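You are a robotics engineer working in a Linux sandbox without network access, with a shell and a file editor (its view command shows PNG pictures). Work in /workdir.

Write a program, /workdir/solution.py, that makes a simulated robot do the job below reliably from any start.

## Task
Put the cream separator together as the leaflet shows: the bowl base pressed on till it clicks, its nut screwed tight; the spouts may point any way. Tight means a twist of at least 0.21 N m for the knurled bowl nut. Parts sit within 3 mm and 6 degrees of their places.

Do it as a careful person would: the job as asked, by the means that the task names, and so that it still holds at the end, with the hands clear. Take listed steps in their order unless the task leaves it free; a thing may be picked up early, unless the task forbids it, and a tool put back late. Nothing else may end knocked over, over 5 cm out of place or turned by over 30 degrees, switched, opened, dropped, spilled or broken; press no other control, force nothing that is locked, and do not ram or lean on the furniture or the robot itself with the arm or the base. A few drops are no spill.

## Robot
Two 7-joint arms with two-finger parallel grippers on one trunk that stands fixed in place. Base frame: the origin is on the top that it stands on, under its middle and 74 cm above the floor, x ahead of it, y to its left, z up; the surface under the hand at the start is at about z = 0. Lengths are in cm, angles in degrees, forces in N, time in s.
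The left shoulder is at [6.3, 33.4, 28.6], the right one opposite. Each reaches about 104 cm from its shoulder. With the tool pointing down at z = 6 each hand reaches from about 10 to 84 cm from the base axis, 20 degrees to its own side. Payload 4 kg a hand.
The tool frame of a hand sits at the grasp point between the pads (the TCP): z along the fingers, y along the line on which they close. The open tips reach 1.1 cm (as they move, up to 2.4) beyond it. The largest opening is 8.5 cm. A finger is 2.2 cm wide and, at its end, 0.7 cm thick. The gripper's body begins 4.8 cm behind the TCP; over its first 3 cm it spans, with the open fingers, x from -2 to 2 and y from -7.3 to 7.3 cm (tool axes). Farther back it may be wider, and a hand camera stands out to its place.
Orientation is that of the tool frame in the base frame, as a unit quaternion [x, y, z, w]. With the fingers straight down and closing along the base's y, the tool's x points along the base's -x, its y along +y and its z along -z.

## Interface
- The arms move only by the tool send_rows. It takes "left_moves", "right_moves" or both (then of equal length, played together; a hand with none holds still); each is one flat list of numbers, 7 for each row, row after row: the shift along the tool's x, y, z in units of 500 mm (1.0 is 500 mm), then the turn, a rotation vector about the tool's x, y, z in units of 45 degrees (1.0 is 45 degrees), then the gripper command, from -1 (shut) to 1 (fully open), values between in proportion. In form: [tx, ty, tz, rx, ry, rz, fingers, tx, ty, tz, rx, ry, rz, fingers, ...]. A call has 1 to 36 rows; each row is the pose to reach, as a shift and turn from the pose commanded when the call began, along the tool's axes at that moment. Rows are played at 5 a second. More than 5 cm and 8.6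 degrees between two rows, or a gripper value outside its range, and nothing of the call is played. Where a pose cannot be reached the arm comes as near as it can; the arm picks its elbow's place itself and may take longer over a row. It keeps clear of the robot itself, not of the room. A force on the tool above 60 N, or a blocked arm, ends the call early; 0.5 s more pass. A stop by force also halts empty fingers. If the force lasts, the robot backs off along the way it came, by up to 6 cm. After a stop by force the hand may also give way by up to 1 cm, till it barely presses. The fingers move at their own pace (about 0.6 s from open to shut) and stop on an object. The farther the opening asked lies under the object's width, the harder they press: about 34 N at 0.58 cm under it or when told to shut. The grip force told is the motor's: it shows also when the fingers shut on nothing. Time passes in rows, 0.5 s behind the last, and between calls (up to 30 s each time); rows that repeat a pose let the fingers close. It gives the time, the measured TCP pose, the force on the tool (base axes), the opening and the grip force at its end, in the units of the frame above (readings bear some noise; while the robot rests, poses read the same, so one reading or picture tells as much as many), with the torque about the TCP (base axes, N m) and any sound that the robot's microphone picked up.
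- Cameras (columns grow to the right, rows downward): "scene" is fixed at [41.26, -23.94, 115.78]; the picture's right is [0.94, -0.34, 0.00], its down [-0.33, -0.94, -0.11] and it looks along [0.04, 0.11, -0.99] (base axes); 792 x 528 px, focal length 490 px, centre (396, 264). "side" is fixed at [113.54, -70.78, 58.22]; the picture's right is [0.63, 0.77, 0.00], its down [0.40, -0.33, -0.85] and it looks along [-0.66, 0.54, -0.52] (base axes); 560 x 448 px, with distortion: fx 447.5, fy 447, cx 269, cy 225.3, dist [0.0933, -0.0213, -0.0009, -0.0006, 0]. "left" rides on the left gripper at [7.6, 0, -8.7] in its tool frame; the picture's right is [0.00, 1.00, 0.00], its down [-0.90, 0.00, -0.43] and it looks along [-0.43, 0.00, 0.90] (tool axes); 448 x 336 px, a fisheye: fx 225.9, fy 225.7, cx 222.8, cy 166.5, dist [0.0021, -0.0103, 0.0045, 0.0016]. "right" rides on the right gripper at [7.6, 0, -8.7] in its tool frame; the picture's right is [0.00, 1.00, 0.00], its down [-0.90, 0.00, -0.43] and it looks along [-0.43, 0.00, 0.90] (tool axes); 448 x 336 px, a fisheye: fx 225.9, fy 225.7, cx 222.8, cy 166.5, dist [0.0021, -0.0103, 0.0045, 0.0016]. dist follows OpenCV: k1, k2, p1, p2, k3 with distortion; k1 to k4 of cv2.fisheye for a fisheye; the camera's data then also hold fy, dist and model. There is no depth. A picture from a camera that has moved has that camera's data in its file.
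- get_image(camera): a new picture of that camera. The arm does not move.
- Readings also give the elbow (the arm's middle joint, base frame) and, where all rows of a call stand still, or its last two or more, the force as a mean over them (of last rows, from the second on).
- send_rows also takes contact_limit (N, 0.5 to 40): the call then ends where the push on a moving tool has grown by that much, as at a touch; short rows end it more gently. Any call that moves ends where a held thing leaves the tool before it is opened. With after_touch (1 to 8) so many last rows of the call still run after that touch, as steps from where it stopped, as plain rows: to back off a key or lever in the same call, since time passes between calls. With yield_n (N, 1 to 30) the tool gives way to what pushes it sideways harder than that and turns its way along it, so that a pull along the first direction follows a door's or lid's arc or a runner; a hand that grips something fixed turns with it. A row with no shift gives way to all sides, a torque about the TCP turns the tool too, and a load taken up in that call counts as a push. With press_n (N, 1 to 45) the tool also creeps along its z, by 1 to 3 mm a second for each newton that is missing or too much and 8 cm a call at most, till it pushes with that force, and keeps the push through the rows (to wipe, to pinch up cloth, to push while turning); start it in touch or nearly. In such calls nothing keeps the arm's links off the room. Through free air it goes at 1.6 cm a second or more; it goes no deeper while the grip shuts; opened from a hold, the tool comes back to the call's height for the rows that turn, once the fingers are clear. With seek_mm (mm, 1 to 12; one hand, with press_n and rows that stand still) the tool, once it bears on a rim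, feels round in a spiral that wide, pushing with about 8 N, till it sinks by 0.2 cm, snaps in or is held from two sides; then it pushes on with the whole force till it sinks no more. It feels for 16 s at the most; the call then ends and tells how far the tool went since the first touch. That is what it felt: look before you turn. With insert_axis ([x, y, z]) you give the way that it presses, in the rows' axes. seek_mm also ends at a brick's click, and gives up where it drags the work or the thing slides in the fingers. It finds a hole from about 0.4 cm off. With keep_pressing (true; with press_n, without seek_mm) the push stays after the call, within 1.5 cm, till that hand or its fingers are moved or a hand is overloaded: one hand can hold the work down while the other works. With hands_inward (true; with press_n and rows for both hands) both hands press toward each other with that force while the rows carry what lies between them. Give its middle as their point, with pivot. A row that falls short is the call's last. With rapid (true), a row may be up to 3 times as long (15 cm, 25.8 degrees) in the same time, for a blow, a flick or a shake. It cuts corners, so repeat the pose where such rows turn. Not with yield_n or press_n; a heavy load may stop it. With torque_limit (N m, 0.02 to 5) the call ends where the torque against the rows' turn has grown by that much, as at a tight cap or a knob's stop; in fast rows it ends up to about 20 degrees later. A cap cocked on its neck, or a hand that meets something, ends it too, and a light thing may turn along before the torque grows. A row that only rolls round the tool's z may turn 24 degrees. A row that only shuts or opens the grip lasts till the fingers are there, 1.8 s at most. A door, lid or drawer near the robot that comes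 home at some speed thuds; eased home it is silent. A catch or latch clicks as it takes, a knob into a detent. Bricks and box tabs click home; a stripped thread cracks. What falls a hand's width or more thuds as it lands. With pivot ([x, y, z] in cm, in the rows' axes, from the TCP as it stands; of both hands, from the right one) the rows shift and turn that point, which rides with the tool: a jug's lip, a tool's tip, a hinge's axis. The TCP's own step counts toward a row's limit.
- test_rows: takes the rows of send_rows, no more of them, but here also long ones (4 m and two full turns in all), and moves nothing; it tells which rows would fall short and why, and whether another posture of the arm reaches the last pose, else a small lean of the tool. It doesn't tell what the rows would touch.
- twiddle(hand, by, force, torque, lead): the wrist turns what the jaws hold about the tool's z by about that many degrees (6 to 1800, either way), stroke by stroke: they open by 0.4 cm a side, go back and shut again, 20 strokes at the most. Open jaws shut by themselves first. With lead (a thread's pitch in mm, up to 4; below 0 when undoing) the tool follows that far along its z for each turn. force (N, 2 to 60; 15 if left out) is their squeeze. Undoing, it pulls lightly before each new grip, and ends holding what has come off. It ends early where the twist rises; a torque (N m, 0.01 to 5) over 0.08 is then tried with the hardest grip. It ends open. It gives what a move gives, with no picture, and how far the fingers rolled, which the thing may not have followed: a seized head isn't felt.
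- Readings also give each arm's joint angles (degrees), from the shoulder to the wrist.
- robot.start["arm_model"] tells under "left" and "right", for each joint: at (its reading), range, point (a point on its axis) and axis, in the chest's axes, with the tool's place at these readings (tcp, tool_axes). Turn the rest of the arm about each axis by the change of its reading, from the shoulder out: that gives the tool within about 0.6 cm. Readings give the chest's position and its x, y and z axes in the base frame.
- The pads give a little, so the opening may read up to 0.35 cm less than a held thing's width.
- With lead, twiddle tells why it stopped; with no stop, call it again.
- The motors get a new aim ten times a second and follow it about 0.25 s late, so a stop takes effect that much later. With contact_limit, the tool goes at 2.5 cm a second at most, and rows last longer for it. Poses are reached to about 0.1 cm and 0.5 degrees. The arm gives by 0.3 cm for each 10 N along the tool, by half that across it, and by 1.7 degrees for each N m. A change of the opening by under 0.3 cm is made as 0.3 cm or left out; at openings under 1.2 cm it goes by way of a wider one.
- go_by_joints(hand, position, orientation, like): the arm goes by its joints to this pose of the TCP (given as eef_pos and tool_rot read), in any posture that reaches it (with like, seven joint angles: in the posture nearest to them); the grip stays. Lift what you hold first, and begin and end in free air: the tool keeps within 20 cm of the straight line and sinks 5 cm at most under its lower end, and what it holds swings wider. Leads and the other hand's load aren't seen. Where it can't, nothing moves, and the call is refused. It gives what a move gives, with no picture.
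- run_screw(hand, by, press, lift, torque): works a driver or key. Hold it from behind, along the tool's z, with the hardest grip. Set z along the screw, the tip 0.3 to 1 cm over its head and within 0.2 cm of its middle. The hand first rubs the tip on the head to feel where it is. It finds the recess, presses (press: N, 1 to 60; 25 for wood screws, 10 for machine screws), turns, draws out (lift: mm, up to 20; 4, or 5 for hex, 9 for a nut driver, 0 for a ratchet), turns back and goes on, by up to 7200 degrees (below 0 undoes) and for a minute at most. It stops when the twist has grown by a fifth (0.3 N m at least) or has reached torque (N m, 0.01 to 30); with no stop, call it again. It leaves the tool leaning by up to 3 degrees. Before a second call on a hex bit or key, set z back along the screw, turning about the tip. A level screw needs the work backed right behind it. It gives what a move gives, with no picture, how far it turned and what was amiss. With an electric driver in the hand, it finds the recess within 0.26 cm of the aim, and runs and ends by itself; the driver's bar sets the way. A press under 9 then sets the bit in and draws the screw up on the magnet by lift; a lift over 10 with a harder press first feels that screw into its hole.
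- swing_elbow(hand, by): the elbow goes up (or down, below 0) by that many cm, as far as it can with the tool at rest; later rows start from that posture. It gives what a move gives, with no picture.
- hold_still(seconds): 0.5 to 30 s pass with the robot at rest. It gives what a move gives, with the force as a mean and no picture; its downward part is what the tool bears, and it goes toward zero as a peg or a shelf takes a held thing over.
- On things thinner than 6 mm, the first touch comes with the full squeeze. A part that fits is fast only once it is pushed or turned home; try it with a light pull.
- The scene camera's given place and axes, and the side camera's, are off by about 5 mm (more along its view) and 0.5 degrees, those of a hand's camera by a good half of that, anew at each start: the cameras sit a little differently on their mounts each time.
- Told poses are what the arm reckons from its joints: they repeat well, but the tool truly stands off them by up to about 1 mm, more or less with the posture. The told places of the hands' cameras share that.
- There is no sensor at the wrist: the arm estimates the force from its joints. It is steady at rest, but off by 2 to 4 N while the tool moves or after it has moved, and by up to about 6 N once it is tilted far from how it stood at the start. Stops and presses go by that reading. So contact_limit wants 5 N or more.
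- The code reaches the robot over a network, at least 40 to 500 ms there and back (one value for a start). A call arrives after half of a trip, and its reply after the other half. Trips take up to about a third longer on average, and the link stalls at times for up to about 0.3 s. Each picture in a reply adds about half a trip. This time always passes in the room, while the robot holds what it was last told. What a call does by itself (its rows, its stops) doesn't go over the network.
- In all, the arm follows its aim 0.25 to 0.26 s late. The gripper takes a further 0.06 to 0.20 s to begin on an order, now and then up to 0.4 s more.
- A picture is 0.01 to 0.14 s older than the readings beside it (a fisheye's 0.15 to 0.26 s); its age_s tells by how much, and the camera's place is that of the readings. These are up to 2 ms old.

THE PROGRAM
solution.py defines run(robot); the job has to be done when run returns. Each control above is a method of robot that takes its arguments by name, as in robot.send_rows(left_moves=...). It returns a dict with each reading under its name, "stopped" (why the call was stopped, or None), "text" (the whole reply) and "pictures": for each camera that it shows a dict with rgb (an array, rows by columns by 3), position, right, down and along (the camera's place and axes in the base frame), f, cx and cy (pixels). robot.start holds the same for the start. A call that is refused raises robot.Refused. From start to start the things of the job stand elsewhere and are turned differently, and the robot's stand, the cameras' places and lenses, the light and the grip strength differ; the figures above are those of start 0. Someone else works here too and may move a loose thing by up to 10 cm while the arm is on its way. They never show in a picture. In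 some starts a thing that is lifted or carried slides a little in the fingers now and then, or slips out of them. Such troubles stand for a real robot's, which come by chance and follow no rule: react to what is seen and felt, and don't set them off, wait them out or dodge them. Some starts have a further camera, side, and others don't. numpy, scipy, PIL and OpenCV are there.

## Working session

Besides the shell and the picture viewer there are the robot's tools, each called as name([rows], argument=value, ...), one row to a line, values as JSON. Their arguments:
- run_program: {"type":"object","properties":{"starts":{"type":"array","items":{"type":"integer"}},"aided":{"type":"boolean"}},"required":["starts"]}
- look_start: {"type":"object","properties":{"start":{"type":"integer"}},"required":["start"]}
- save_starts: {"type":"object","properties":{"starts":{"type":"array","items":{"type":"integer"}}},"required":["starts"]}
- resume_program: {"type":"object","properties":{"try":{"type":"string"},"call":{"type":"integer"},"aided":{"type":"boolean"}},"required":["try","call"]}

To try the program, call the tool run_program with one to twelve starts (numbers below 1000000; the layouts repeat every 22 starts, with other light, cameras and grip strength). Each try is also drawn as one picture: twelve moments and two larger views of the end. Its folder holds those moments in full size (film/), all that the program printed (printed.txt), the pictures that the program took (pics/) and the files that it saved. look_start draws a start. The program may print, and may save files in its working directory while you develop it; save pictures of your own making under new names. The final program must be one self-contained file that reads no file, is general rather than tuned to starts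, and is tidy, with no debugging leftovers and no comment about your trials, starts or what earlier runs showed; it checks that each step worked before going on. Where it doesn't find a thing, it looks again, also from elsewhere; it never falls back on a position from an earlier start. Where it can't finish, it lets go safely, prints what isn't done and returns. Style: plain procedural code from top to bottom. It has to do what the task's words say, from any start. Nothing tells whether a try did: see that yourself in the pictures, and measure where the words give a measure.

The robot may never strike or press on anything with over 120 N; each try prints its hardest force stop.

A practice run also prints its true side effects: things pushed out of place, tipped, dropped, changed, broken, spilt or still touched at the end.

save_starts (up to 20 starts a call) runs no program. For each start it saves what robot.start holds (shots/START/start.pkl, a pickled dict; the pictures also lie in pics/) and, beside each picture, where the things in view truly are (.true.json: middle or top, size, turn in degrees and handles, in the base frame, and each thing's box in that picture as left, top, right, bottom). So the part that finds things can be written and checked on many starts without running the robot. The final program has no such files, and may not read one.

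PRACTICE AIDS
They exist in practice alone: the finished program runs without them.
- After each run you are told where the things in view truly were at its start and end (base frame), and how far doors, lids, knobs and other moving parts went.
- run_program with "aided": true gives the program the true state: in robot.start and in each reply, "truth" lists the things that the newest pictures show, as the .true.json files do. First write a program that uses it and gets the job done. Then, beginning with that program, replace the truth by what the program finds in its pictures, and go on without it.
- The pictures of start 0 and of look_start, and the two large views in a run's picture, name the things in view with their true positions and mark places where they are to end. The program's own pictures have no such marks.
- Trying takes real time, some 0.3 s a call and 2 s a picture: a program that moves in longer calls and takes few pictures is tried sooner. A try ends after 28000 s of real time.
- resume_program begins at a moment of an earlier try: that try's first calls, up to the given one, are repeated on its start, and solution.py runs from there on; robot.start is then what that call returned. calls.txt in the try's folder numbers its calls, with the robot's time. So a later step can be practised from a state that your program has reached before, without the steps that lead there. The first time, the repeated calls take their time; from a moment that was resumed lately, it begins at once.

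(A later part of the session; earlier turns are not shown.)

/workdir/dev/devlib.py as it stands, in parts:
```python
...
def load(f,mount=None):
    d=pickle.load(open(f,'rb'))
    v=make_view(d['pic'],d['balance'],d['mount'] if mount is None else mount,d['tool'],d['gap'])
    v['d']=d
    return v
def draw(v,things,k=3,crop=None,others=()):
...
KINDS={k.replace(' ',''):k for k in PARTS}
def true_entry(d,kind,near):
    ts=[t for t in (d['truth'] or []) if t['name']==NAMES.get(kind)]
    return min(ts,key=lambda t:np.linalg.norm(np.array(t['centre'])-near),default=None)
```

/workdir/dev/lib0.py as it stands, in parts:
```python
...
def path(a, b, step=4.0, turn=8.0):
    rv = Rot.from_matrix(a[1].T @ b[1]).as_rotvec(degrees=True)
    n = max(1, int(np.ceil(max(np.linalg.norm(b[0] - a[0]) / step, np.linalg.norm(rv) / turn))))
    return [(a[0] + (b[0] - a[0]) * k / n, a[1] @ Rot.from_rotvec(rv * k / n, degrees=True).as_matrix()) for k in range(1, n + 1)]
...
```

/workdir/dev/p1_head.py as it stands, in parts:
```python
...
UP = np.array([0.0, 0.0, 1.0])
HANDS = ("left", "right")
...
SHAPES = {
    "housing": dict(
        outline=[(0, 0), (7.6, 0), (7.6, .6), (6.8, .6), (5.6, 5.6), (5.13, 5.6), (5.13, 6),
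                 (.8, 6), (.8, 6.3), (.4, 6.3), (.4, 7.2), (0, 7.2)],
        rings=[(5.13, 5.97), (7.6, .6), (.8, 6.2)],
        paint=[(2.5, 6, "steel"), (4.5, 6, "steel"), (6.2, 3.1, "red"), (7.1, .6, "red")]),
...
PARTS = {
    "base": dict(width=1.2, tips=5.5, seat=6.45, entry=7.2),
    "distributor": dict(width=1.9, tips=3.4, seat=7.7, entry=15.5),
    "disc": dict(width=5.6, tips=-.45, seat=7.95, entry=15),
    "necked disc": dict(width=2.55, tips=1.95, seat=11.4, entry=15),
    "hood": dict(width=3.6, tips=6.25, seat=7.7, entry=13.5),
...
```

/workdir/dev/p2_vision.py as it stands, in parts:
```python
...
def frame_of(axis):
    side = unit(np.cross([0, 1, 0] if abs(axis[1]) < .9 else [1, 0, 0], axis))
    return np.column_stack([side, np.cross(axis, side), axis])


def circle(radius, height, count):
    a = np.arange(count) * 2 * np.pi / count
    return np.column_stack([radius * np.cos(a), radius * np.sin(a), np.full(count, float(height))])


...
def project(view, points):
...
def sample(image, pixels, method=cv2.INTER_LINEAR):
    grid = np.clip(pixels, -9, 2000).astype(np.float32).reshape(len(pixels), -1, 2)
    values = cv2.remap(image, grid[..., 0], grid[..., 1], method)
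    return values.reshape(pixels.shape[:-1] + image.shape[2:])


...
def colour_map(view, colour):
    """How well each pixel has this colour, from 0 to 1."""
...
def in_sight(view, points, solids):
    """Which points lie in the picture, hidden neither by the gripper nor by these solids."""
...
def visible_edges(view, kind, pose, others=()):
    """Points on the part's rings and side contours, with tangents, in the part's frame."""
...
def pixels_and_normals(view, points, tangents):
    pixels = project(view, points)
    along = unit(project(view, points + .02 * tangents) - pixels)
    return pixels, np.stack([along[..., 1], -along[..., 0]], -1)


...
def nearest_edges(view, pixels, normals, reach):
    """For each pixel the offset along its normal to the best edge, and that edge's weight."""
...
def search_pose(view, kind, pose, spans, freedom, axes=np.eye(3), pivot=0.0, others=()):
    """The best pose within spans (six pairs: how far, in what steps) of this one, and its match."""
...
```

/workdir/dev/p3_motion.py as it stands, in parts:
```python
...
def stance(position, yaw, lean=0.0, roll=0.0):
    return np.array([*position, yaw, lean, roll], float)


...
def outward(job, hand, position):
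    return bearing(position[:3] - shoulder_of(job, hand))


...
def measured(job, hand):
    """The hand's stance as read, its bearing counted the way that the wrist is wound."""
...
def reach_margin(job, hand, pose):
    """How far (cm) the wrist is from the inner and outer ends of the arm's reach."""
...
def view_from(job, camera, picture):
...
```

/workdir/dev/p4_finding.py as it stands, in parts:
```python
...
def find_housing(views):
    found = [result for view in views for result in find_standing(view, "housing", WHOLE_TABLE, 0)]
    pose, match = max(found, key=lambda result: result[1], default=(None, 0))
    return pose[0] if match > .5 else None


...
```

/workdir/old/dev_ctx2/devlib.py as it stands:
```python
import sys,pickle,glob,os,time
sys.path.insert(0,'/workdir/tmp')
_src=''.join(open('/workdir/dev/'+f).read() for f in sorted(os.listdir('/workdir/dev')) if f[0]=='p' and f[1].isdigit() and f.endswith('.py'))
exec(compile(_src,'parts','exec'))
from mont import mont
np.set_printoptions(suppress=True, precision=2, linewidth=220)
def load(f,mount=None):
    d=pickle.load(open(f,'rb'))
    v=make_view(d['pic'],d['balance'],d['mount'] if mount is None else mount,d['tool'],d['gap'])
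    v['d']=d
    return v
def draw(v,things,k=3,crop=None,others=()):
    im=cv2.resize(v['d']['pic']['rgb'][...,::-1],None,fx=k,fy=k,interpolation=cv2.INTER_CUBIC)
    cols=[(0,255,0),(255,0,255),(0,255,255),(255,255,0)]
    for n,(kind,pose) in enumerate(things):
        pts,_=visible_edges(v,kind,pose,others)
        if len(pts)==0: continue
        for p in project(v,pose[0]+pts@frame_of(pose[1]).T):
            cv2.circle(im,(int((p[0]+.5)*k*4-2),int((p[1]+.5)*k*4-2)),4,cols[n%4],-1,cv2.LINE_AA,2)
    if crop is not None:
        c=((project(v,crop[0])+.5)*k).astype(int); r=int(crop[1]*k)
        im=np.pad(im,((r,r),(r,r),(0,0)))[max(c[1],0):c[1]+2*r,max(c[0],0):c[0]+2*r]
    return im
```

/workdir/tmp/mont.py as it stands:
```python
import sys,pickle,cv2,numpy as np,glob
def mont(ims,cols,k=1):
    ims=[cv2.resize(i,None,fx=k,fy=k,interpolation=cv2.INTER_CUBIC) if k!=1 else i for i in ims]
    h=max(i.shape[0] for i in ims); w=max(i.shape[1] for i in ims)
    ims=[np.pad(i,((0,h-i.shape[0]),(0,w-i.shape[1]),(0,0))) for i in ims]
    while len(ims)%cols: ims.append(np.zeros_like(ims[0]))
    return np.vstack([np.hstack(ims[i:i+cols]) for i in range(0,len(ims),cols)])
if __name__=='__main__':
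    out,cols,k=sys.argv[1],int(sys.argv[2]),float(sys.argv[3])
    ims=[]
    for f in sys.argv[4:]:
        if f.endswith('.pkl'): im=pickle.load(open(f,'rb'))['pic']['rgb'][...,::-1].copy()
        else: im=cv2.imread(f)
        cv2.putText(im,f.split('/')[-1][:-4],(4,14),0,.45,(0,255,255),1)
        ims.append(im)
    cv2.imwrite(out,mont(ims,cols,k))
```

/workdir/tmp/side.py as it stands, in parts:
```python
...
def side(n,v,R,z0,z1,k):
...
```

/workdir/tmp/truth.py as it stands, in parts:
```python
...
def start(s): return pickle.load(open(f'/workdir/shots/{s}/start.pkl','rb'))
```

```bash
cd /workdir; cat > tmp/t1.py <<'E'
import sys; sys.path.insert(0,'/workdir/dev')
from devlib import *
ims=[]
for f,kind,foot in [('13/v211_right_nut','nut',(57.89,-34.37,0)),('25/v230_left_nut','nut',(59.03,13.2,0)),('9/v304_right_tapplug','tap plug',(58.38,-19.93,1.4))]:
    v=load('runs/014_start%s.pkl'%f); pose=(np.array(foot,float),UP)
    ims.append(draw(v,[(kind,pose)],k=5,crop=(pose[0]+UP*(1 if kind=='nut' else 4),40)))
    t=true_entry(v['d'],kind,pose[0]); print(t and t['centre'])
for f,kind,foot in [('13/v272_right_tank','tank',(27.2,3.69,0)),('25/v301_left_tank','tank',(26.63,55.18,0)),('9/v301_right_tank','tank',(15.4,7.5,0))]:
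    v=load('runs/014_start%s.pkl'%f); pose=(np.array(foot,float),UP)
    ims.append(cv2.resize(draw(v,[(kind,pose)],k=2),(533,400))[:,66:466])
    t=true_entry(v['d'],kind,pose[0]); print(t and t['centre'])
cv2.imwrite('tmp/a.png',mont(ims,3))
E
python3 tmp/t1.py
```

```text
None
None
[58.0, -20.2, 5.1]
[27.1, 3.7, 3.6]
[26.7, 55.2, 3.6]
[15.3, 7.4, 3.6]
```

View /workdir/tmp/a.png

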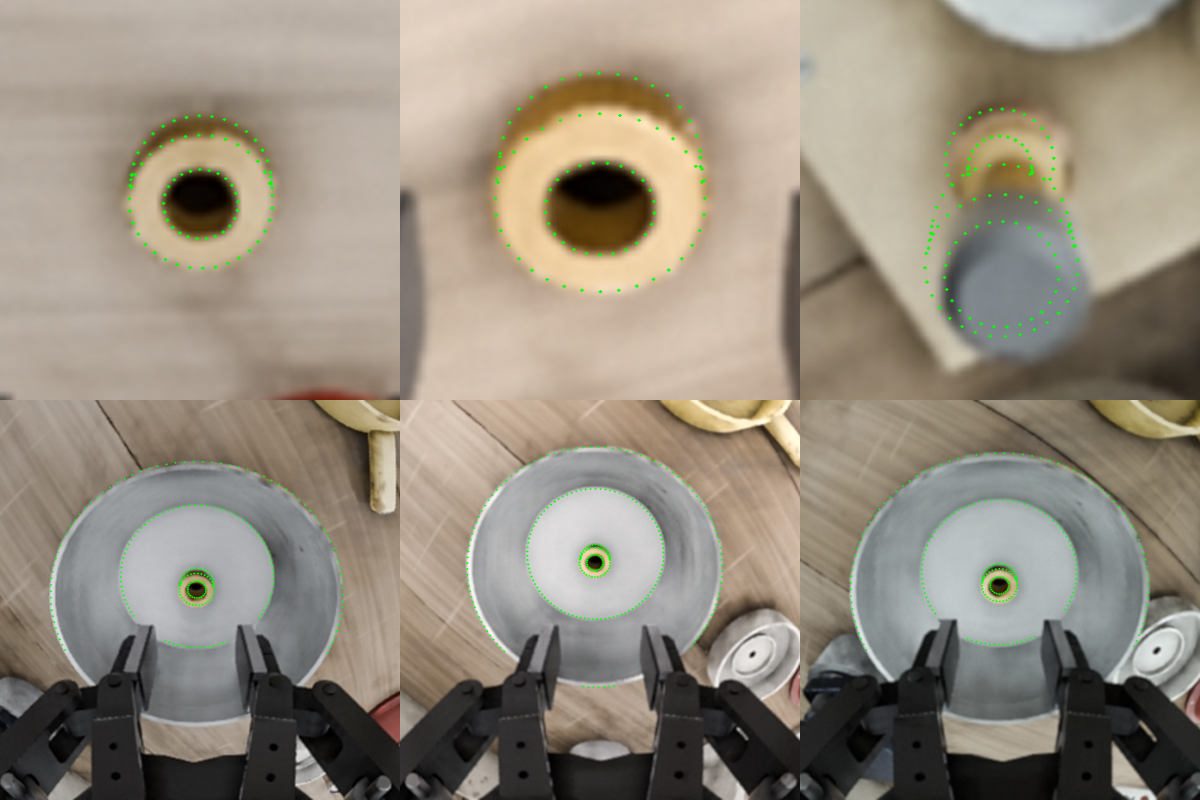

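```bash
cd /workdir; cat > tmp/t2.py <<'E'
import sys; sys.path.insert(0,'/workdir/dev')
from devlib import *
import collections
data=collections.defaultdict(list)
for f in sorted(glob.glob('runs/01[234]_*/v*.pkl')):
    tag=f[:-4].split('_')[-1]
    if tag not in KINDS or 'scene' in f: continue
    d=pickle.load(open(f,'rb')); kind=KINDS[tag]
    if d.get('hold') is not None or d['gap'] < PARTS[kind]['width']+.8: continue
    things=[t for t in d['loose'] if t['kind']==kind]
    if not things: continue
    t=min(things,key=lambda t:np.linalg.norm(t['pose'][0]-d['tool'][0]))
    if np.hypot(*(t['pose'][0]-d['tool'][0])[:2])>7: continue
    v=load(f)
    te=true_entry(d,kind,t['pose'][0])
    foot=t['pose'][0].copy()
    if te and 'spout' not in kind: foot[:2]=te['centre'][:2]
    pose,m=search_pose(v,kind,(foot,UP),[(.6,.15)]*2+[(0,1)]*4,(1,1,0,0,0,0))
    pts,tan=visible_edges(v,kind,pose)
    if len(pts)<20: continue
    px,nr=pixels_and_normals(v,pose[0]+pts@frame_of(UP).T,tan@frame_of(UP).T)
    o,w=nearest_edges(v,px,nr,1.5); e=np.mean(w*np.exp(-.5*(o/.9)**2))
    rows=[]
    for r,h,c in SHAPES[kind]['paint']:
        sp=pose[0]+circle(r,h,20); s=in_sight(v,sp,[(kind,pose)])
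        if s.sum()>3:
            p=project(v,sp[s]); rows.append((sample(colour_map(v,c),p).mean(),*np.median(sample(v['chroma'],p),0),np.median(sample(v['light'],p))))
        else: rows.append((np.nan,)*4)
    data[kind].append((f,m,e,np.array(rows),pose,te and np.array(te['centre'][:2])-pose[0][:2],d['tool'][0][2]))
pickle.dump(dict(data),open('tmp/standing.pkl','wb'))
for kind,L in data.items():
    m=np.array([x[1] for x in L]); e=np.array([x[2] for x in L]); R=np.array([x[3] for x in L])
    print(kind,len(L),'match',np.percentile(m,[0,10,50]),'edge',np.percentile(e,[0,10,50]))
    for i,p in enumerate(SHAPES[kind]['paint']):
        print('   ',p,'share',np.nanpercentile(R[:,i,0],[0,10,50]),'RG',np.nanpercentile(R[:,i,1],[0,50,100]),'GB',np.nanpercentile(R[:,i,2],[0,50,100]),'L',np.nanpercentile(R[:,i,3],[0,50,100]))
E
time python3 tmp/t2.py 2>&1 | grep -v Warn
```

```text
base 36 match [0.05 0.48 0.84] edge [0.08 0.4  0.72]
    (1.5, 1.25, 'steel') share [0.   0.79 1.  ] RG [-0.04 -0.02  0.11] GB [-0.04 -0.02  0.12] L [0.01 0.24 0.39]
    (2.5, 1.25, 'steel') share [0.   0.74 1.  ] RG [-0.03 -0.02  0.11] GB [-0.03 -0.02  0.11] L [0.05 0.28 0.42]
    (3.3, 1.28, 'gasket') share [0.07 0.5  0.96] RG [0.09 0.33 0.45] GB [-0.03  0.01  0.11] L [-0.67 -0.4   0.17]
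distributor 25 match [0.66 0.7  0.74] edge [0.52 0.56 0.61]
    (1.6, 1.07, 'brass') share [0.66 0.68 0.83] RG [0.18 0.21 0.25] GB [0.42 0.57 0.79] L [-0.39 -0.18  0.05]
    (2.2, 0.63, 'brass') share [0.69 0.77 0.88] RG [0.18 0.23 0.26] GB [0.4 0.6 0.8] L [-0.47 -0.22  0.04]
    (0.95, 3.5, 'brass') share [0.83 0.94 0.97] RG [0.26 0.3  0.32] GB [0.64 0.82 1.03] L [-0.89 -0.55 -0.41]
    (0.2, 6, 'dark') share [1. 1. 1.] RG [0.4  0.46 0.51] GB [0.58 1.01 1.46] L [-2.14 -1.85 -1.63]
disc 146 match [0.13 0.73 0.78] edge [0.17 0.63 0.7 ]
    (1.8, 1.31, 'steel') share [0.   0.87 0.96] RG [-0.02  0.    0.61] GB [-0.02  0.    0.03] L [-0.31  0.22  0.42]
    (2.4, 0.72, 'steel') share [0.13 0.7  0.82] RG [-0.03  0.01  0.63] GB [-0.02  0.01  0.05] L [-0.48  0.16  0.32]
necked disc 19 match [0.63 0.67 0.75] edge [0.55 0.59 0.65]
    (1.7, 1.36, 'copper') share [0.64 0.67 0.86] RG [0.36 0.46 0.52] GB [0.31 0.42 0.67] L [-0.62 -0.24  0.08]
    (2.4, 0.72, 'copper') share [0.68 0.73 0.86] RG [0.32 0.46 0.52] GB [0.24 0.44 0.67] L [-0.67 -0.26  0.12]
hood 33 match [0.07 0.75 0.85] edge [0.06 0.71 0.76]
    (1.25, 7.8, 'steel') share [0.25 1.   1.  ] RG [-0.03 -0.01  0.09] GB [-0.03 -0.02  0.1 ] L [0.1  0.34 0.47]
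    (2.4, 5.31, 'steel') share [0.43 0.92 1.  ] RG [-0.02 -0.    0.1 ] GB [-0.02 -0.    0.1 ] L [0.15 0.26 0.43]
    (3, 4.63, 'steel') share [0.43 0.88 0.97] RG [-0.02 -0.    0.1 ] GB [-0.02 -0.    0.11] L [0.08 0.25 0.42]
    (0.2, 7.8, 'dark') share [0.   0.75 1.  ] RG [0.02 0.14 0.17] GB [0.03 0.22 0.28] L [-2.66 -0.77  0.02]
nut 30 match [0.46 0.53 0.83] edge [0.64 0.68 0.75]
    (1.02, 1.2, 'brass') share [0.05 0.17 0.96] RG [0.1  0.14 0.17] GB [0.19 0.32 0.43] L [0.06 0.19 0.32]
    (0.2, 1.2, 'dark') share [1. 1. 1.] RG [0.13 0.32 0.4 ] GB [0.07 0.66 1.11] L [-2.49 -2.08 -1.44]
skim spout 31 match [0.72 0.76 0.8 ] edge [0.56 0.62 0.68]
    (5.4, 7.4, 'blue') share [0.87 0.95 0.99] RG [-0.19 -0.15 -0.09] GB [-0.16 -0.13 -0.08] L [0.12 0.25 0.43]
    (4.6, 4.83, 'blue') share [0.96 0.97 0.99] RG [-0.56 -0.41 -0.29] GB [-0.33 -0.28 -0.23] L [-0.73 -0.59 -0.39]
    (5.6, 3, 'blue') share [0.61 0.67 0.79] RG [-0.19 -0.12 -0.06] GB [-0.15 -0.12 -0.07] L [-0.23 -0.05  0.04]
cream spout 31 match [0.35 0.58 0.68] edge [0.17 0.61 0.72]
    (3.2, 1.09, 'yellow') share [0.58 0.63 0.97] RG [0.1  0.12 0.16] GB [0.29 0.42 0.54] L [-0.55 -0.06  0.1 ]
    (4.4, 1.07, 'yellow') share [0.84 0.9  0.99] RG [0.12 0.13 0.16] GB [0.36 0.51 0.67] L [-0.39 -0.23 -0.05]
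    (5.4, 4.8, 'yellow') share [0. 0. 0.] RG [0.02 0.06 0.14] GB [0.11 0.16 0.45] L [-0.18  0.35  0.52]
float chamber 33 match [0.81 0.85 0.88] edge [0.65 0.72 0.77]
    (1.6, 0.82, 'steel') share [1. 1. 1.] RG [-0.01 -0.    0.01] GB [-0.01 -0.    0.01] L [0.15 0.33 0.53]
    (4, 0.82, 'steel') share [0.99 1.   1.  ] RG [-0.02  0.    0.01] GB [-0.02  0.01  0.02] L [-0.    0.12  0.26]
    (5.4, 3.4, 'steel') share [1. 1. 1.] RG [-0.01  0.    0.01] GB [-0.01  0.    0.02] L [0.24 0.39 0.58]
float 30 match [0.63 0.77 0.82] edge [0.62 0.64 0.68]
    (0.3, 2.3, 'red') share [0.03 0.86 0.99] RG [0.36 0.71 1.33] GB [-0.01  0.07  0.88] L [-0.96 -0.13  0.15]
    (1.2, 1.3, 'red') share [0.84 0.91 0.99] RG [0.54 0.79 0.94] GB [0.03 0.09 0.18] L [-0.42 -0.23  0.03]
    (2, 1.2, 'red') share [0.92 0.95 0.99] RG [0.42 0.73 0.89] GB [0.04 0.08 0.17] L [-0.25 -0.08  0.11]
tank 25 match [0.11 0.48 0.69] edge [0.07 0.42 0.5 ]
    (0.92, 2, 'brass') share [0.   0.32 0.99] RG [-0.05  0.15  0.19] GB [-0.03  0.38  0.54] L [-0.3   0.09  0.19]
    (3, 0.88, 'steel') share [0.93 0.99 1.  ] RG [-0.04 -0.02 -0.01] GB [-0.04 -0.02 -0.  ] L [0.01 0.23 0.34]
    (5, 0.88, 'steel') share [0.71 0.98 1.  ] RG [-0.04 -0.02 -0.01] GB [-0.04 -0.02 -0.01] L [-0.04  0.23  0.33]
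    (7.55, 5.2, 'steel') share [0.42 0.56 0.95] RG [-0.07 -0.03  0.03] GB [-0.05 -0.02  0.06] L [-0.35 -0.06  0.05]
tap plug 27 match [0.54 0.6  0.64] edge [0.43 0.47 0.55]
    (0.4, 7.33, 'slate') share [0.9  0.97 1.  ] RG [-0.07 -0.03 -0.02] GB [-0.09 -0.05 -0.03] L [-0.45 -0.23 -0.01]
    (1.07, 6.2, 'slate') share [0.14 0.2  0.43] RG [0.01 0.05 0.09] GB [0.03 0.07 0.11] L [-0.48 -0.22 -0.01]
    (0.58, 3, 'brass') share [0.73 0.75 0.83] RG [0.19 0.24 0.27] GB [0.42 0.56 0.77] L [-0.55 -0.35 -0.21]
    (0.58, 4.5, 'brass') share [0.02 0.1  0.28] RG [0.1  0.14 0.18] GB [0.13 0.25 0.33] L [-0.73 -0.51 -0.38]
real	0m33.941s
user	0m32.464s
sys	0m0.887s
```

```bash
cd /workdir; cat tmp/truth.py | head -30; python3 - <<'E'
import json,glob,numpy as np,pickle
for s in range(22):
    T={}
    for f in glob.glob('shots/%d/pics/*.true.json'%s):
        d=json.load(open(f))
        for t in (d if isinstance(d,list) else d.get('things',[])):
            T.setdefault(t['name'],set()).add(tuple(np.round(t['centre'][:2]).astype(int)))
    D=np.array(list(T.get('bowl disc',[(0,0)])))
    print(s,'discs',D.mean(0).round(),'tank',T.get('milk tank'),'dist',T.get('bowl distributor'),'hood',T.get('bowl hood'),'float',T.get('milk float'), 'side' if glob.glob('shots/%d/pics/*side.png'%s) else '')
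E
```

```text
import json,pickle
import numpy as np
def truth(s):
    T={}
    for c in ['scene','side','left','right']:
        try: j=json.load(open(f'/workdir/shots/{s}/pics/000_{c}.true.json'))
        except Exception as e: continue
        for t in j['things']:
            key=(t['name'],tuple(t.get('centre',t.get('top',[0]))))
            T[key]=t
    return list(T.values())
def start(s): return pickle.load(open(f'/workdir/shots/{s}/start.pkl','rb'))
0 discs [ 70. -26.] tank {(np.int64(14), np.int64(10))} dist {(np.int64(55), np.int64(-35))} hood {(np.int64(72), np.int64(-48))} float {(np.int64(56), np.int64(-11))} side
1 discs [ 51. -18.] tank {(np.int64(29), np.int64(46))} dist {(np.int64(38), np.int64(-14))} hood {(np.int64(29), np.int64(-35))} float {(np.int64(51), np.int64(4))} side
2 discs [ 46. -53.] tank {(np.int64(23), np.int64(12))} dist {(np.int64(30), np.int64(-45))} hood {(np.int64(33), np.int64(-66))} float {(np.int64(45), np.int64(-32))} side
3 discs [51. -8.] tank {(np.int64(27), np.int64(55))} dist {(np.int64(37), np.int64(-5))} hood {(np.int64(32), np.int64(-26))} float {(np.int64(51), np.int64(13))} side
4 discs [ 70. -26.] tank {(np.int64(13), np.int64(10))} dist {(np.int64(56), np.int64(-36))} hood {(np.int64(77), np.int64(-46))} float {(np.int64(54), np.int64(-9))} side
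5 discs [ 51. -58.] tank {(np.int64(31), np.int64(4))} dist {(np.int64(31), np.int64(-55))} hood {(np.int64(35), np.int64(-74))} float {(np.int64(52), np.int64(-35))} side
6 discs [ 46. -53.] tank {(np.int64(31), np.int64(12))} dist {(np.int64(30), np.int64(-50))} hood {(np.int64(29), np.int64(-68))} float {(np.int64(47), np.int64(-31))} side
7 discs [ 51. -58.] tank {(np.int64(35), np.int64(8))} dist {(np.int64(33), np.int64(-53))} hood {(np.int64(37), np.int64(-74))} float {(np.int64(52), np.int64(-36))} side
8 discs [ 51. -58.] tank {(np.int64(30), np.int64(8))} dist {(np.int64(32), np.int64(-55))} hood {(np.int64(35), np.int64(-73))} float {(np.int64(52), np.int64(-37))} side
9 discs [ 70. -26.] tank {(np.int64(15), np.int64(7))} dist {(np.int64(38), np.int64(-35))} hood {(np.int64(70), np.int64(-49))} float {(np.int64(54), np.int64(-9))} side
10 discs [ 46. -53.] tank {(np.int64(24), np.int64(13))} dist {(np.int64(33), np.int64(-50))} hood {(np.int64(32), np.int64(-71))} float {(np.int64(46), np.int64(-31))} side
11 discs [ 41. -58.] tank {(np.int64(18), np.int64(6))} dist {(np.int64(17), np.int64(-48))} hood {(np.int64(28), np.int64(-76))} float {(np.int64(42), np.int64(-37))} side
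12 discs [ 67. -23.] tank {(np.int64(10), np.int64(14))} dist {(np.int64(44), np.int64(-36))} hood {(np.int64(67), np.int64(-44))} float {(np.int64(51), np.int64(-6))} side
13 discs [ 51. -58.] tank {(np.int64(27), np.int64(4))} dist {(np.int64(38), np.int64(-54))} hood {(np.int64(37), np.int64(-76))} float {(np.int64(51), np.int64(-37))} side
14 discs [ 51. -58.] tank {(np.int64(25), np.int64(6))} dist {(np.int64(36), np.int64(-53))} hood {(np.int64(32), np.int64(-73))} float {(np.int64(53), np.int64(-34))} side
15 discs [51.  2.] tank {(np.int64(34), np.int64(69))} dist {(np.int64(35), np.int64(6))} hood {(np.int64(32), np.int64(-13))} float {(np.int64(55), np.int64(23))} side
16 discs [ 51. -58.] tank {(np.int64(26), np.int64(6))} dist {(np.int64(36), np.int64(-50))} hood {(np.int64(37), np.int64(-74))} float {(np.int64(56), np.int64(-35))} side
17 discs [ 51. -58.] tank {(np.int64(25), np.int64(6))} dist {(np.int64(31), np.int64(-56))} hood {(np.int64(32), np.int64(-75))} float {(np.int64(50), np.int64(-38))} side
18 discs [ 51. -58.] tank {(np.int64(31), np.int64(6))} dist {(np.int64(28), np.int64(-55))} hood {(np.int64(32), np.int64(-76))} float {(np.int64(52), np.int64(-36))} side
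19 discs [ 70. -26.] tank {(np.int64(13), np.int64(9))} dist {(np.int64(51), np.int64(-34))} hood {(np.int64(69), np.int64(-47))} float {(np.int64(54), np.int64(-8))} side
20 discs [ 51. -58.] tank {(np.int64(29), np.int64(6))} dist {(np.int64(36), np.int64(-53))} hood {(np.int64(30), np.int64(-73))} float {(np.int64(52), np.int64(-34))} side
21 discs [51.  2.] tank {(np.int64(28), np.int64(66))} dist {(np.int64(35), np.int64(17))} hood {(np.int64(31), np.int64(-13))} float {(np.int64(52), np.int64(25))} side
```

```bash
cd /workdir; cat > tmp/t3.py <<'E'
import sys; sys.path.insert(0,'/workdir/dev')
from devlib import *
from truth import start
for s in range(22):
    st=start(s)
    job=dict(reading=st,arms=st['arm_model'],balance={},mount={})
    if s==0:
        for h in HANDS:
            a=st['arm_model'][h]; print(h,np.array(a['point']),np.array(a['range']),a['tcp'],a['at'])
    views=[view_from(job,c,st['pictures'][c]) for c in st['pictures']]
    H=find_housing(views)
    out=[]
    for h in HANDS:
        out.append([round(reach_margin(job,h,stance(H+z*UP,outward(job,h,H),l)),1) for z,l in((13,0),(22,0),(32,0),(22,20))])
    print(s,H,st['chest position'],out, measured(job,'left')[:3],measured(job,'right')[:3])
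E
python3 tmp/t3.py | sed 's/np.float64//g'
```

```text
left [[  6.    33.   -12.83]
 [  6.35  33.41   0.  ]
 [ 18.66  23.87  14.16]
 [ 30.16  13.35  28.3 ]
 [ 45.75  -0.37  30.17]
 [ 53.87  -7.11  31.13]
 [ 53.85  -7.13  14.38]] [[-175.  175.]
 [-126.  126.]
 [-175.  175.]
 [   2.  145.]
 [-175.  175.]
 [-117.  117.]
 [-175.  175.]] [53.84, -7.13, 0.18] [40.11, 47.72, 0.83, 37.11, -0.63, 95.18, 140.41]
right [[  6.   -33.   -12.83]
 [  5.91 -33.53   0.  ]
 [ 14.89 -35.69  18.92]
 [ 24.38 -36.75  37.67]
 [ 39.77 -50.48  34.55]
 [ 47.39 -57.68  33.05]
 [ 47.42 -57.68  16.31]] [[-175.  175.]
 [-126.  126.]
 [-175.  175.]
 [   2.  145.]
 [-175.  175.]
 [-117.  117.]
 [-175.  175.]] [47.44, -57.69, 2.1] [-9.54, 25.97, 34.61, 76.58, -14.57, 81.75, -136.46]
0 [ 42.04 -13.48   0.  ] [-0.01, 0.01, 28.57] [[(11.1), (8.2), (3.8), (16.2)], [(20.1), (20.3), (18.3), (9.7)]] [53.85 -7.14 28.74] [ 47.44 -57.69  30.68]
1 [40.42 10.23  0.  ] [0.01, 0.02, 28.58] [[(20.4), (20.7), (18.0), (10.1)], [(14.2), (11.2), (6.6), (16.7)]] [43.06 16.13 31.57] [ 42.42 -17.82  33.33]
2 [ 37.3 -24.9   0. ] [-0.01, 0.02, 28.59] [[(4.1), (1.6), (-2.5), (6.9)], [(11.5), (11.5), (11.5), (0.9)]] [54.32 -2.33 31.13] [ 42.7  -50.31  34.  ]
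3 [39.38 19.86  0.  ] [0.01, 0.0, 28.59] [[(14.8), (14.8), (14.8), (4.2)], [(7.3), (4.6), (0.4), (10.6)]] [48.54 39.7  35.83] [45.09 -9.04 30.6 ]
4 [ 43.75 -13.8    0.  ] [-0.01, -0.01, 28.57] [[(9.8), (7.0), (2.6), (16.8)], [(21.2), (21.5), (17.4), (10.9)]] [54.35  0.68 31.76] [ 50.75 -48.26  32.28]
5 [ 40.85 -30.41   0.  ] [0.01, 0.0, 28.57] [[(-2.2), (-4.6), (-8.3), (6.1)], [(14.1), (14.1), (14.1), (3.5)]] [45.95 -1.48 37.69] [ 47.12 -58.74  28.49]
6 [ 35.81 -25.07   0.  ] [0.01, -0.02, 28.58] [[(4.9), (2.3), (-1.8), (5.6)], [(9.8), (9.8), (9.8), (-0.8)]] [36.99 -7.19 36.37] [ 42.03 -47.95  35.71]
7 [ 40.57 -29.68   0.  ] [0.01, 0.0, 28.6] [[(-1.4), (-3.7), (-7.5), (6.9)], [(14.0), (14.0), (14.0), (3.4)]] [45.23 -8.08 32.56] [ 44.79 -60.48  27.31]
8 [ 40.82 -30.05   0.  ] [0.01, -0.01, 28.58] [[(-1.8), (-4.2), (-8.0), (6.4)], [(14.0), (14.0), (14.0), (3.4)]] [45.95 -0.42 37.7 ] [ 38.37 -49.57  36.39]
9 [ 42.83 -13.49   0.  ] [0.0, 0.0, 28.59] [[(10.7), (7.8), (3.4), (16.3)], [(20.4), (20.7), (18.0), (10.1)]] [53.72 -7.89 29.85] [ 41.7  -46.84  33.13]
10 [ 35.53 -24.79   0.  ] [-0.03, -0.01, 28.57] [[(5.2), (2.5), (-1.6), (5.9)], [(10.0), (10.0), (10.0), (-0.6)]] [45.85 -3.24 37.32] [ 41.45 -57.26  33.95]
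11 [ 30.85 -29.83   0.  ] [0.01, -0.0, 28.58] [[(0.4), (0.0), (-4.0), (0.2)], [(4.4), (4.4), (4.4), (-6.2)]] [45.63 -5.7  37.77] [ 41.91 -62.51  28.44]
12 [ 39.45 -10.06   0.  ] [0.01, -0.0, 28.57] [[(15.3), (12.2), (7.5), (16.0)], [(19.8), (20.0), (18.5), (9.4)]] [45.93 -2.11 37.7 ] [ 41.19 -57.7   30.89]
13 [ 41.32 -30.37   0.  ] [0.01, -0.03, 28.58] [[(-2.2), (-4.6), (-8.3), (6.0)], [(14.5), (14.5), (14.5), (3.9)]] [45.19 -8.46 29.8 ] [ 40.83 -55.61  37.08]
14 [ 40.92 -29.34   0.  ] [0.01, 0.01, 28.57] [[(-1.2), (-3.6), (-7.4), (7.0)], [(14.4), (14.4), (14.4), (3.8)]] [45.22 -8.34 27.3 ] [ 37.45 -56.91  37.7 ]
15 [40.75 29.87  0.  ] [-0.02, 0.0, 28.59] [[(13.9), (13.9), (13.9), (3.3)], [(-1.5), (-3.9), (-7.7), (6.7)]] [41.2  47.27 29.98] [37.54  1.82 36.61]
16 [ 41.42 -30.62   0.  ] [0.01, 0.0, 28.58] [[(-2.5), (-4.9), (-8.6), (5.7)], [(14.5), (14.5), (14.5), (4.0)]] [45.69 -4.61 37.69] [ 42.01 -52.29  26.7 ]
17 [ 40.62 -30.51   0.  ] [-0.01, 0.01, 28.59] [[(-2.1), (-4.4), (-8.2), (6.2)], [(13.7), (13.7), (13.7), (3.1)]] [45.51 -6.78 37.73] [ 43.27 -49.76  28.72]
18 [ 40.62 -30.19   0.  ] [-0.01, 0.01, 28.59] [[(-1.9), (-4.3), (-8.0), (6.3)], [(14.1), (14.1), (14.1), (3.5)]] [45.9  -1.81 37.75] [ 40.97 -63.11  27.96]
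19 [ 43.82 -13.11   0.  ] [-0.01, -0.01, 28.58] [[(10.2), (7.4), (3.0), (17.2)], [(21.5), (21.8), (17.1), (11.2)]] [54.27  1.97 31.31] [ 40.51 -47.9   33.25]
20 [ 39.83 -30.22   0.  ] [-0.0, -0.01, 28.57] [[(-1.5), (-3.9), (-7.7), (6.7)], [(13.2), (13.2), (13.2), (2.6)]] [45.96 -0.82 37.71] [ 37.53 -50.18  34.63]
21 [40.98 29.39  0.  ] [0.01, -0.03, 28.57] [[(14.1), (14.1), (14.1), (3.5)], [(-1.3), (-3.7), (-7.5), (6.9)]] [44.46 50.45 32.08] [45.05  9.02 28.02]
```

```bash
cd /workdir; grep -h "^DROP.* disc " runs/014_start{4,6,7,9,10,13,25}/log.txt | grep -v necked | cut -c1-120 | head -50; ls runs/012_start4 | grep necked | tr '\n' ' '; python3 tmp/mont.py tmp/a.png 3 1 runs/012_start4/$(ls runs/012_start4 | grep "_disc" | tail -12 | head -1) runs/012_start4/$(ls runs/012_start4 | grep "_disc" | tail -6 | head -1) runs/012_start4/$(ls runs/012_start4 | grep "_disc" | tail -5 | head -1)
```

```text
DROP 82 disc  h 14 moved [15.94 -5.18] tilt 0 [2.6, 4.5] [79.2, -30.7, 3.5] 135.0
DROP 99 disc  h 5 moved [0.13 0.18] tilt 42 [0.6, 7.2] [68.8, -20.0, 3.9] 134.0
DROP 116 disc  h 8 moved [ -4.56 -29.6 ] tilt 180 [0.0, 1.9] [58.8, -44.5, 0.9] 84.0
DROP 133 disc  h 9 moved [  4.23 -10.96] tilt 148 [-1.3, 4.4] [72.8, -41.8, 1.5] -88.0
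DROP 153 disc  h 12 moved [-0.64  5.33] tilt 0 [1.2, 3.1] [73.3, -30.8, 2.1] 140.0
DROP 170 disc  h 4 moved [0.54 0.71] tilt 43 [0.4, 7.2] [74.5, -24.7, 3.8] 105.0
DROP 65 disc  h 4 moved [-1.55 -0.3 ] tilt 41 [0.8, 6.6] [47.8, -48.1, 3.7] 93.0
DROP 82 disc  h 6 moved [ 6.26 -2.99] tilt 180 [0.0, 1.9] [55.6, -43.3, 0.9] 148.0
DROP 99 disc  h 12 moved [-7.64  7.62] tilt 0 [2.6, 4.5] [41.7, -55.2, 3.5] 90.0
DROP 116 disc  h 4 moved [-0.76  0.3 ] tilt 44 [1.1, 6.5] [41.0, -47.5, 3.8] 69.0
DROP 133 disc  h 13 moved [-0.47 -3.73] tilt 31 [0.9, 6.0] [48.9, -59.0, 3.4] 97.0
DROP 150 disc  h 4 moved [-0.24  0.03] tilt 45 [0.5, 7.2] [41.5, -62.8, 3.9] 98.0
DROP 67 disc  h 10 moved [-7.52  4.56] tilt 180 [0.0, 1.9] [39.2, -48.2, 0.9] 6.0
DROP 84 disc  h 5 moved [0.37 0.38] tilt 46 [0.3, 7.4] [54.7, -52.4, 3.8] 98.0
DROP 101 disc  h 14 moved [-4.63  8.22] tilt 148 [-0.2, 5.6] [49.7, -52.1, 2.7] -38.0
DROP 118 disc  h 5 moved [-3.02 -3.5 ] tilt 163 [0.4, 4.6] [51.3, -48.8, 2.5] -151.0
DROP 135 disc  h 12 moved [0.66 0.8 ] tilt 42 [0.4, 7.1] [47.4, -67.0, 3.8] 93.0
DROP 152 disc  h 6 moved [-1.38  1.36] tilt 41 [0.6, 6.9] [45.3, -59.0, 3.8] 66.0
DROP 169 disc  h 7 moved [  3.68 -12.71] tilt 0 [0.0, 1.9] [58.0, -80.5, 0.9] 162.0
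DROP 70 disc  h 5 moved [-0.09  0.42] tilt 44 [0.5, 7.2] [63.2, -25.1, 3.9] 145.0
DROP 87 disc  h 5 moved [0.61 9.18] tilt 180 [0.0, 1.9] [69.3, -10.9, 0.9] -140.0
DROP 104 disc  h 9 moved [-17.91   7.72] tilt 180 [0.0, 1.9] [56.0, -28.4, 0.9] 10.0
DROP 121 disc  h 7 moved [ 0.01 -4.91] tilt 180 [1.2, 3.1] [63.4, -19.7, 2.1] -46.0
DROP 138 disc  h 11 moved [0.01 5.31] tilt 180 [1.2, 3.1] [68.6, -25.5, 2.1] -160.0
DROP 155 disc  h 8 moved [ 2.71 -5.41] tilt 15 [-0.2, 3.4] [82.0, -36.1, 1.6] 57.0
DROP 172 disc  h 12 moved [60.44 25.86] tilt 0 [-74.0, -72.1] [134.5, 0.5, -73.1] 12.0
DROP 67 disc  h 7 moved [-3.93 -3.66] tilt 175 [1.0, 3.5] [45.3, -51.4, 2.3] 141.0
DROP 84 disc  h 12 moved [  0.02 -22.45] tilt 0 [2.6, 4.5] [49.3, -62.7, 3.5] 90.0
DROP 101 disc  h 10 moved [ 3.69 -4.12] tilt 171 [0.9, 3.8] [45.3, -59.4, 2.4] -40.0
DROP 118 disc  h 5 moved [ -3.92 -10.7 ] tilt 180 [0.0, 1.9] [37.7, -73.5, 0.9] -152.0
DROP 135 disc  h 11 moved [27.58  1.92] tilt 180 [-74.0, -72.1] [76.9, -53.4, -73.1] -98.0
DROP 152 disc  h 14 moved [-7.11 11.56] tilt 0 [0.0, 1.9] [34.5, -36.1, 0.9] -51.0
DROP 67 disc  h 13 moved [-7.09 -4.22] tilt 180 [0.0, 1.9] [39.6, -64.5, 0.9] 122.0
DROP 84 disc  h 5 moved [-0.18 -0.  ] tilt 43 [0.9, 6.8] [46.5, -52.8, 3.9] 98.0
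DROP 101 disc  h 7 moved [ 0.15 -0.07] tilt 41 [0.6, 7.2] [54.4, -45.4, 3.9] 77.0
DROP 118 disc  h 13 moved [21.82 12.41] tilt 179 [-74.0, -72.0] [76.1, -40.4, -73.0] -139.0
DROP 135 disc  h 5 moved [-3.88 -4.79] tilt 157 [0.2, 5.0] [50.4, -65.1, 2.6] -150.0
DROP 152 disc  h 10 moved [  0.75 -11.97] tilt 0 [0.0, 1.9] [55.1, -79.8, 0.9] -49.0
DROP 169 disc  h 11 moved [-4.08  4.35] tilt 160 [0.6, 4.5] [42.5, -63.5, 2.6] -155.0
DROP 82 disc  h 12 moved [-6.67  0.88] tilt 0 [0.0, 1.9] [40.2, -9.3, 0.9] 66.0
DROP 99 disc  h 7 moved [-6.77 -3.11] tilt 135 [-0.2, 5.9] [47.7, -13.3, 2.9] 139.0
DROP 116 disc  h 6 moved [2.04 5.23] tilt 146 [0.0, 5.5] [48.9, -12.5, 2.7] 130.0
DROP 133 disc  h 6 moved [-4.33  1.07] tilt 175 [1.1, 3.5] [50.1, 5.9, 2.3] 105.0
DROP 150 disc  h 7 moved [-1.9  -3.95] tilt 0 [1.2, 3.1] [45.0, -6.6, 2.1] 126.0
DROP 167 disc  h 14 moved [-0.62 -9.5 ] tilt 0 [0.0, 1.9] [53.9, -27.2, 0.9] -84.0
DROP 184 disc  h 5 moved [-0.06 -0.5 ] tilt 47 [0.8, 6.9] [54.4, -3.2, 3.8] 84.0
v225_right_neckeddisc.pkl v227_right_neckeddisc.pkl v230_right_neckeddisc.pkl v232_right_neckeddisc.pkl v235_right_neckeddisc.pkl v242_right_neckeddisc.pkl v245_right_neckeddisc.pkl 
```

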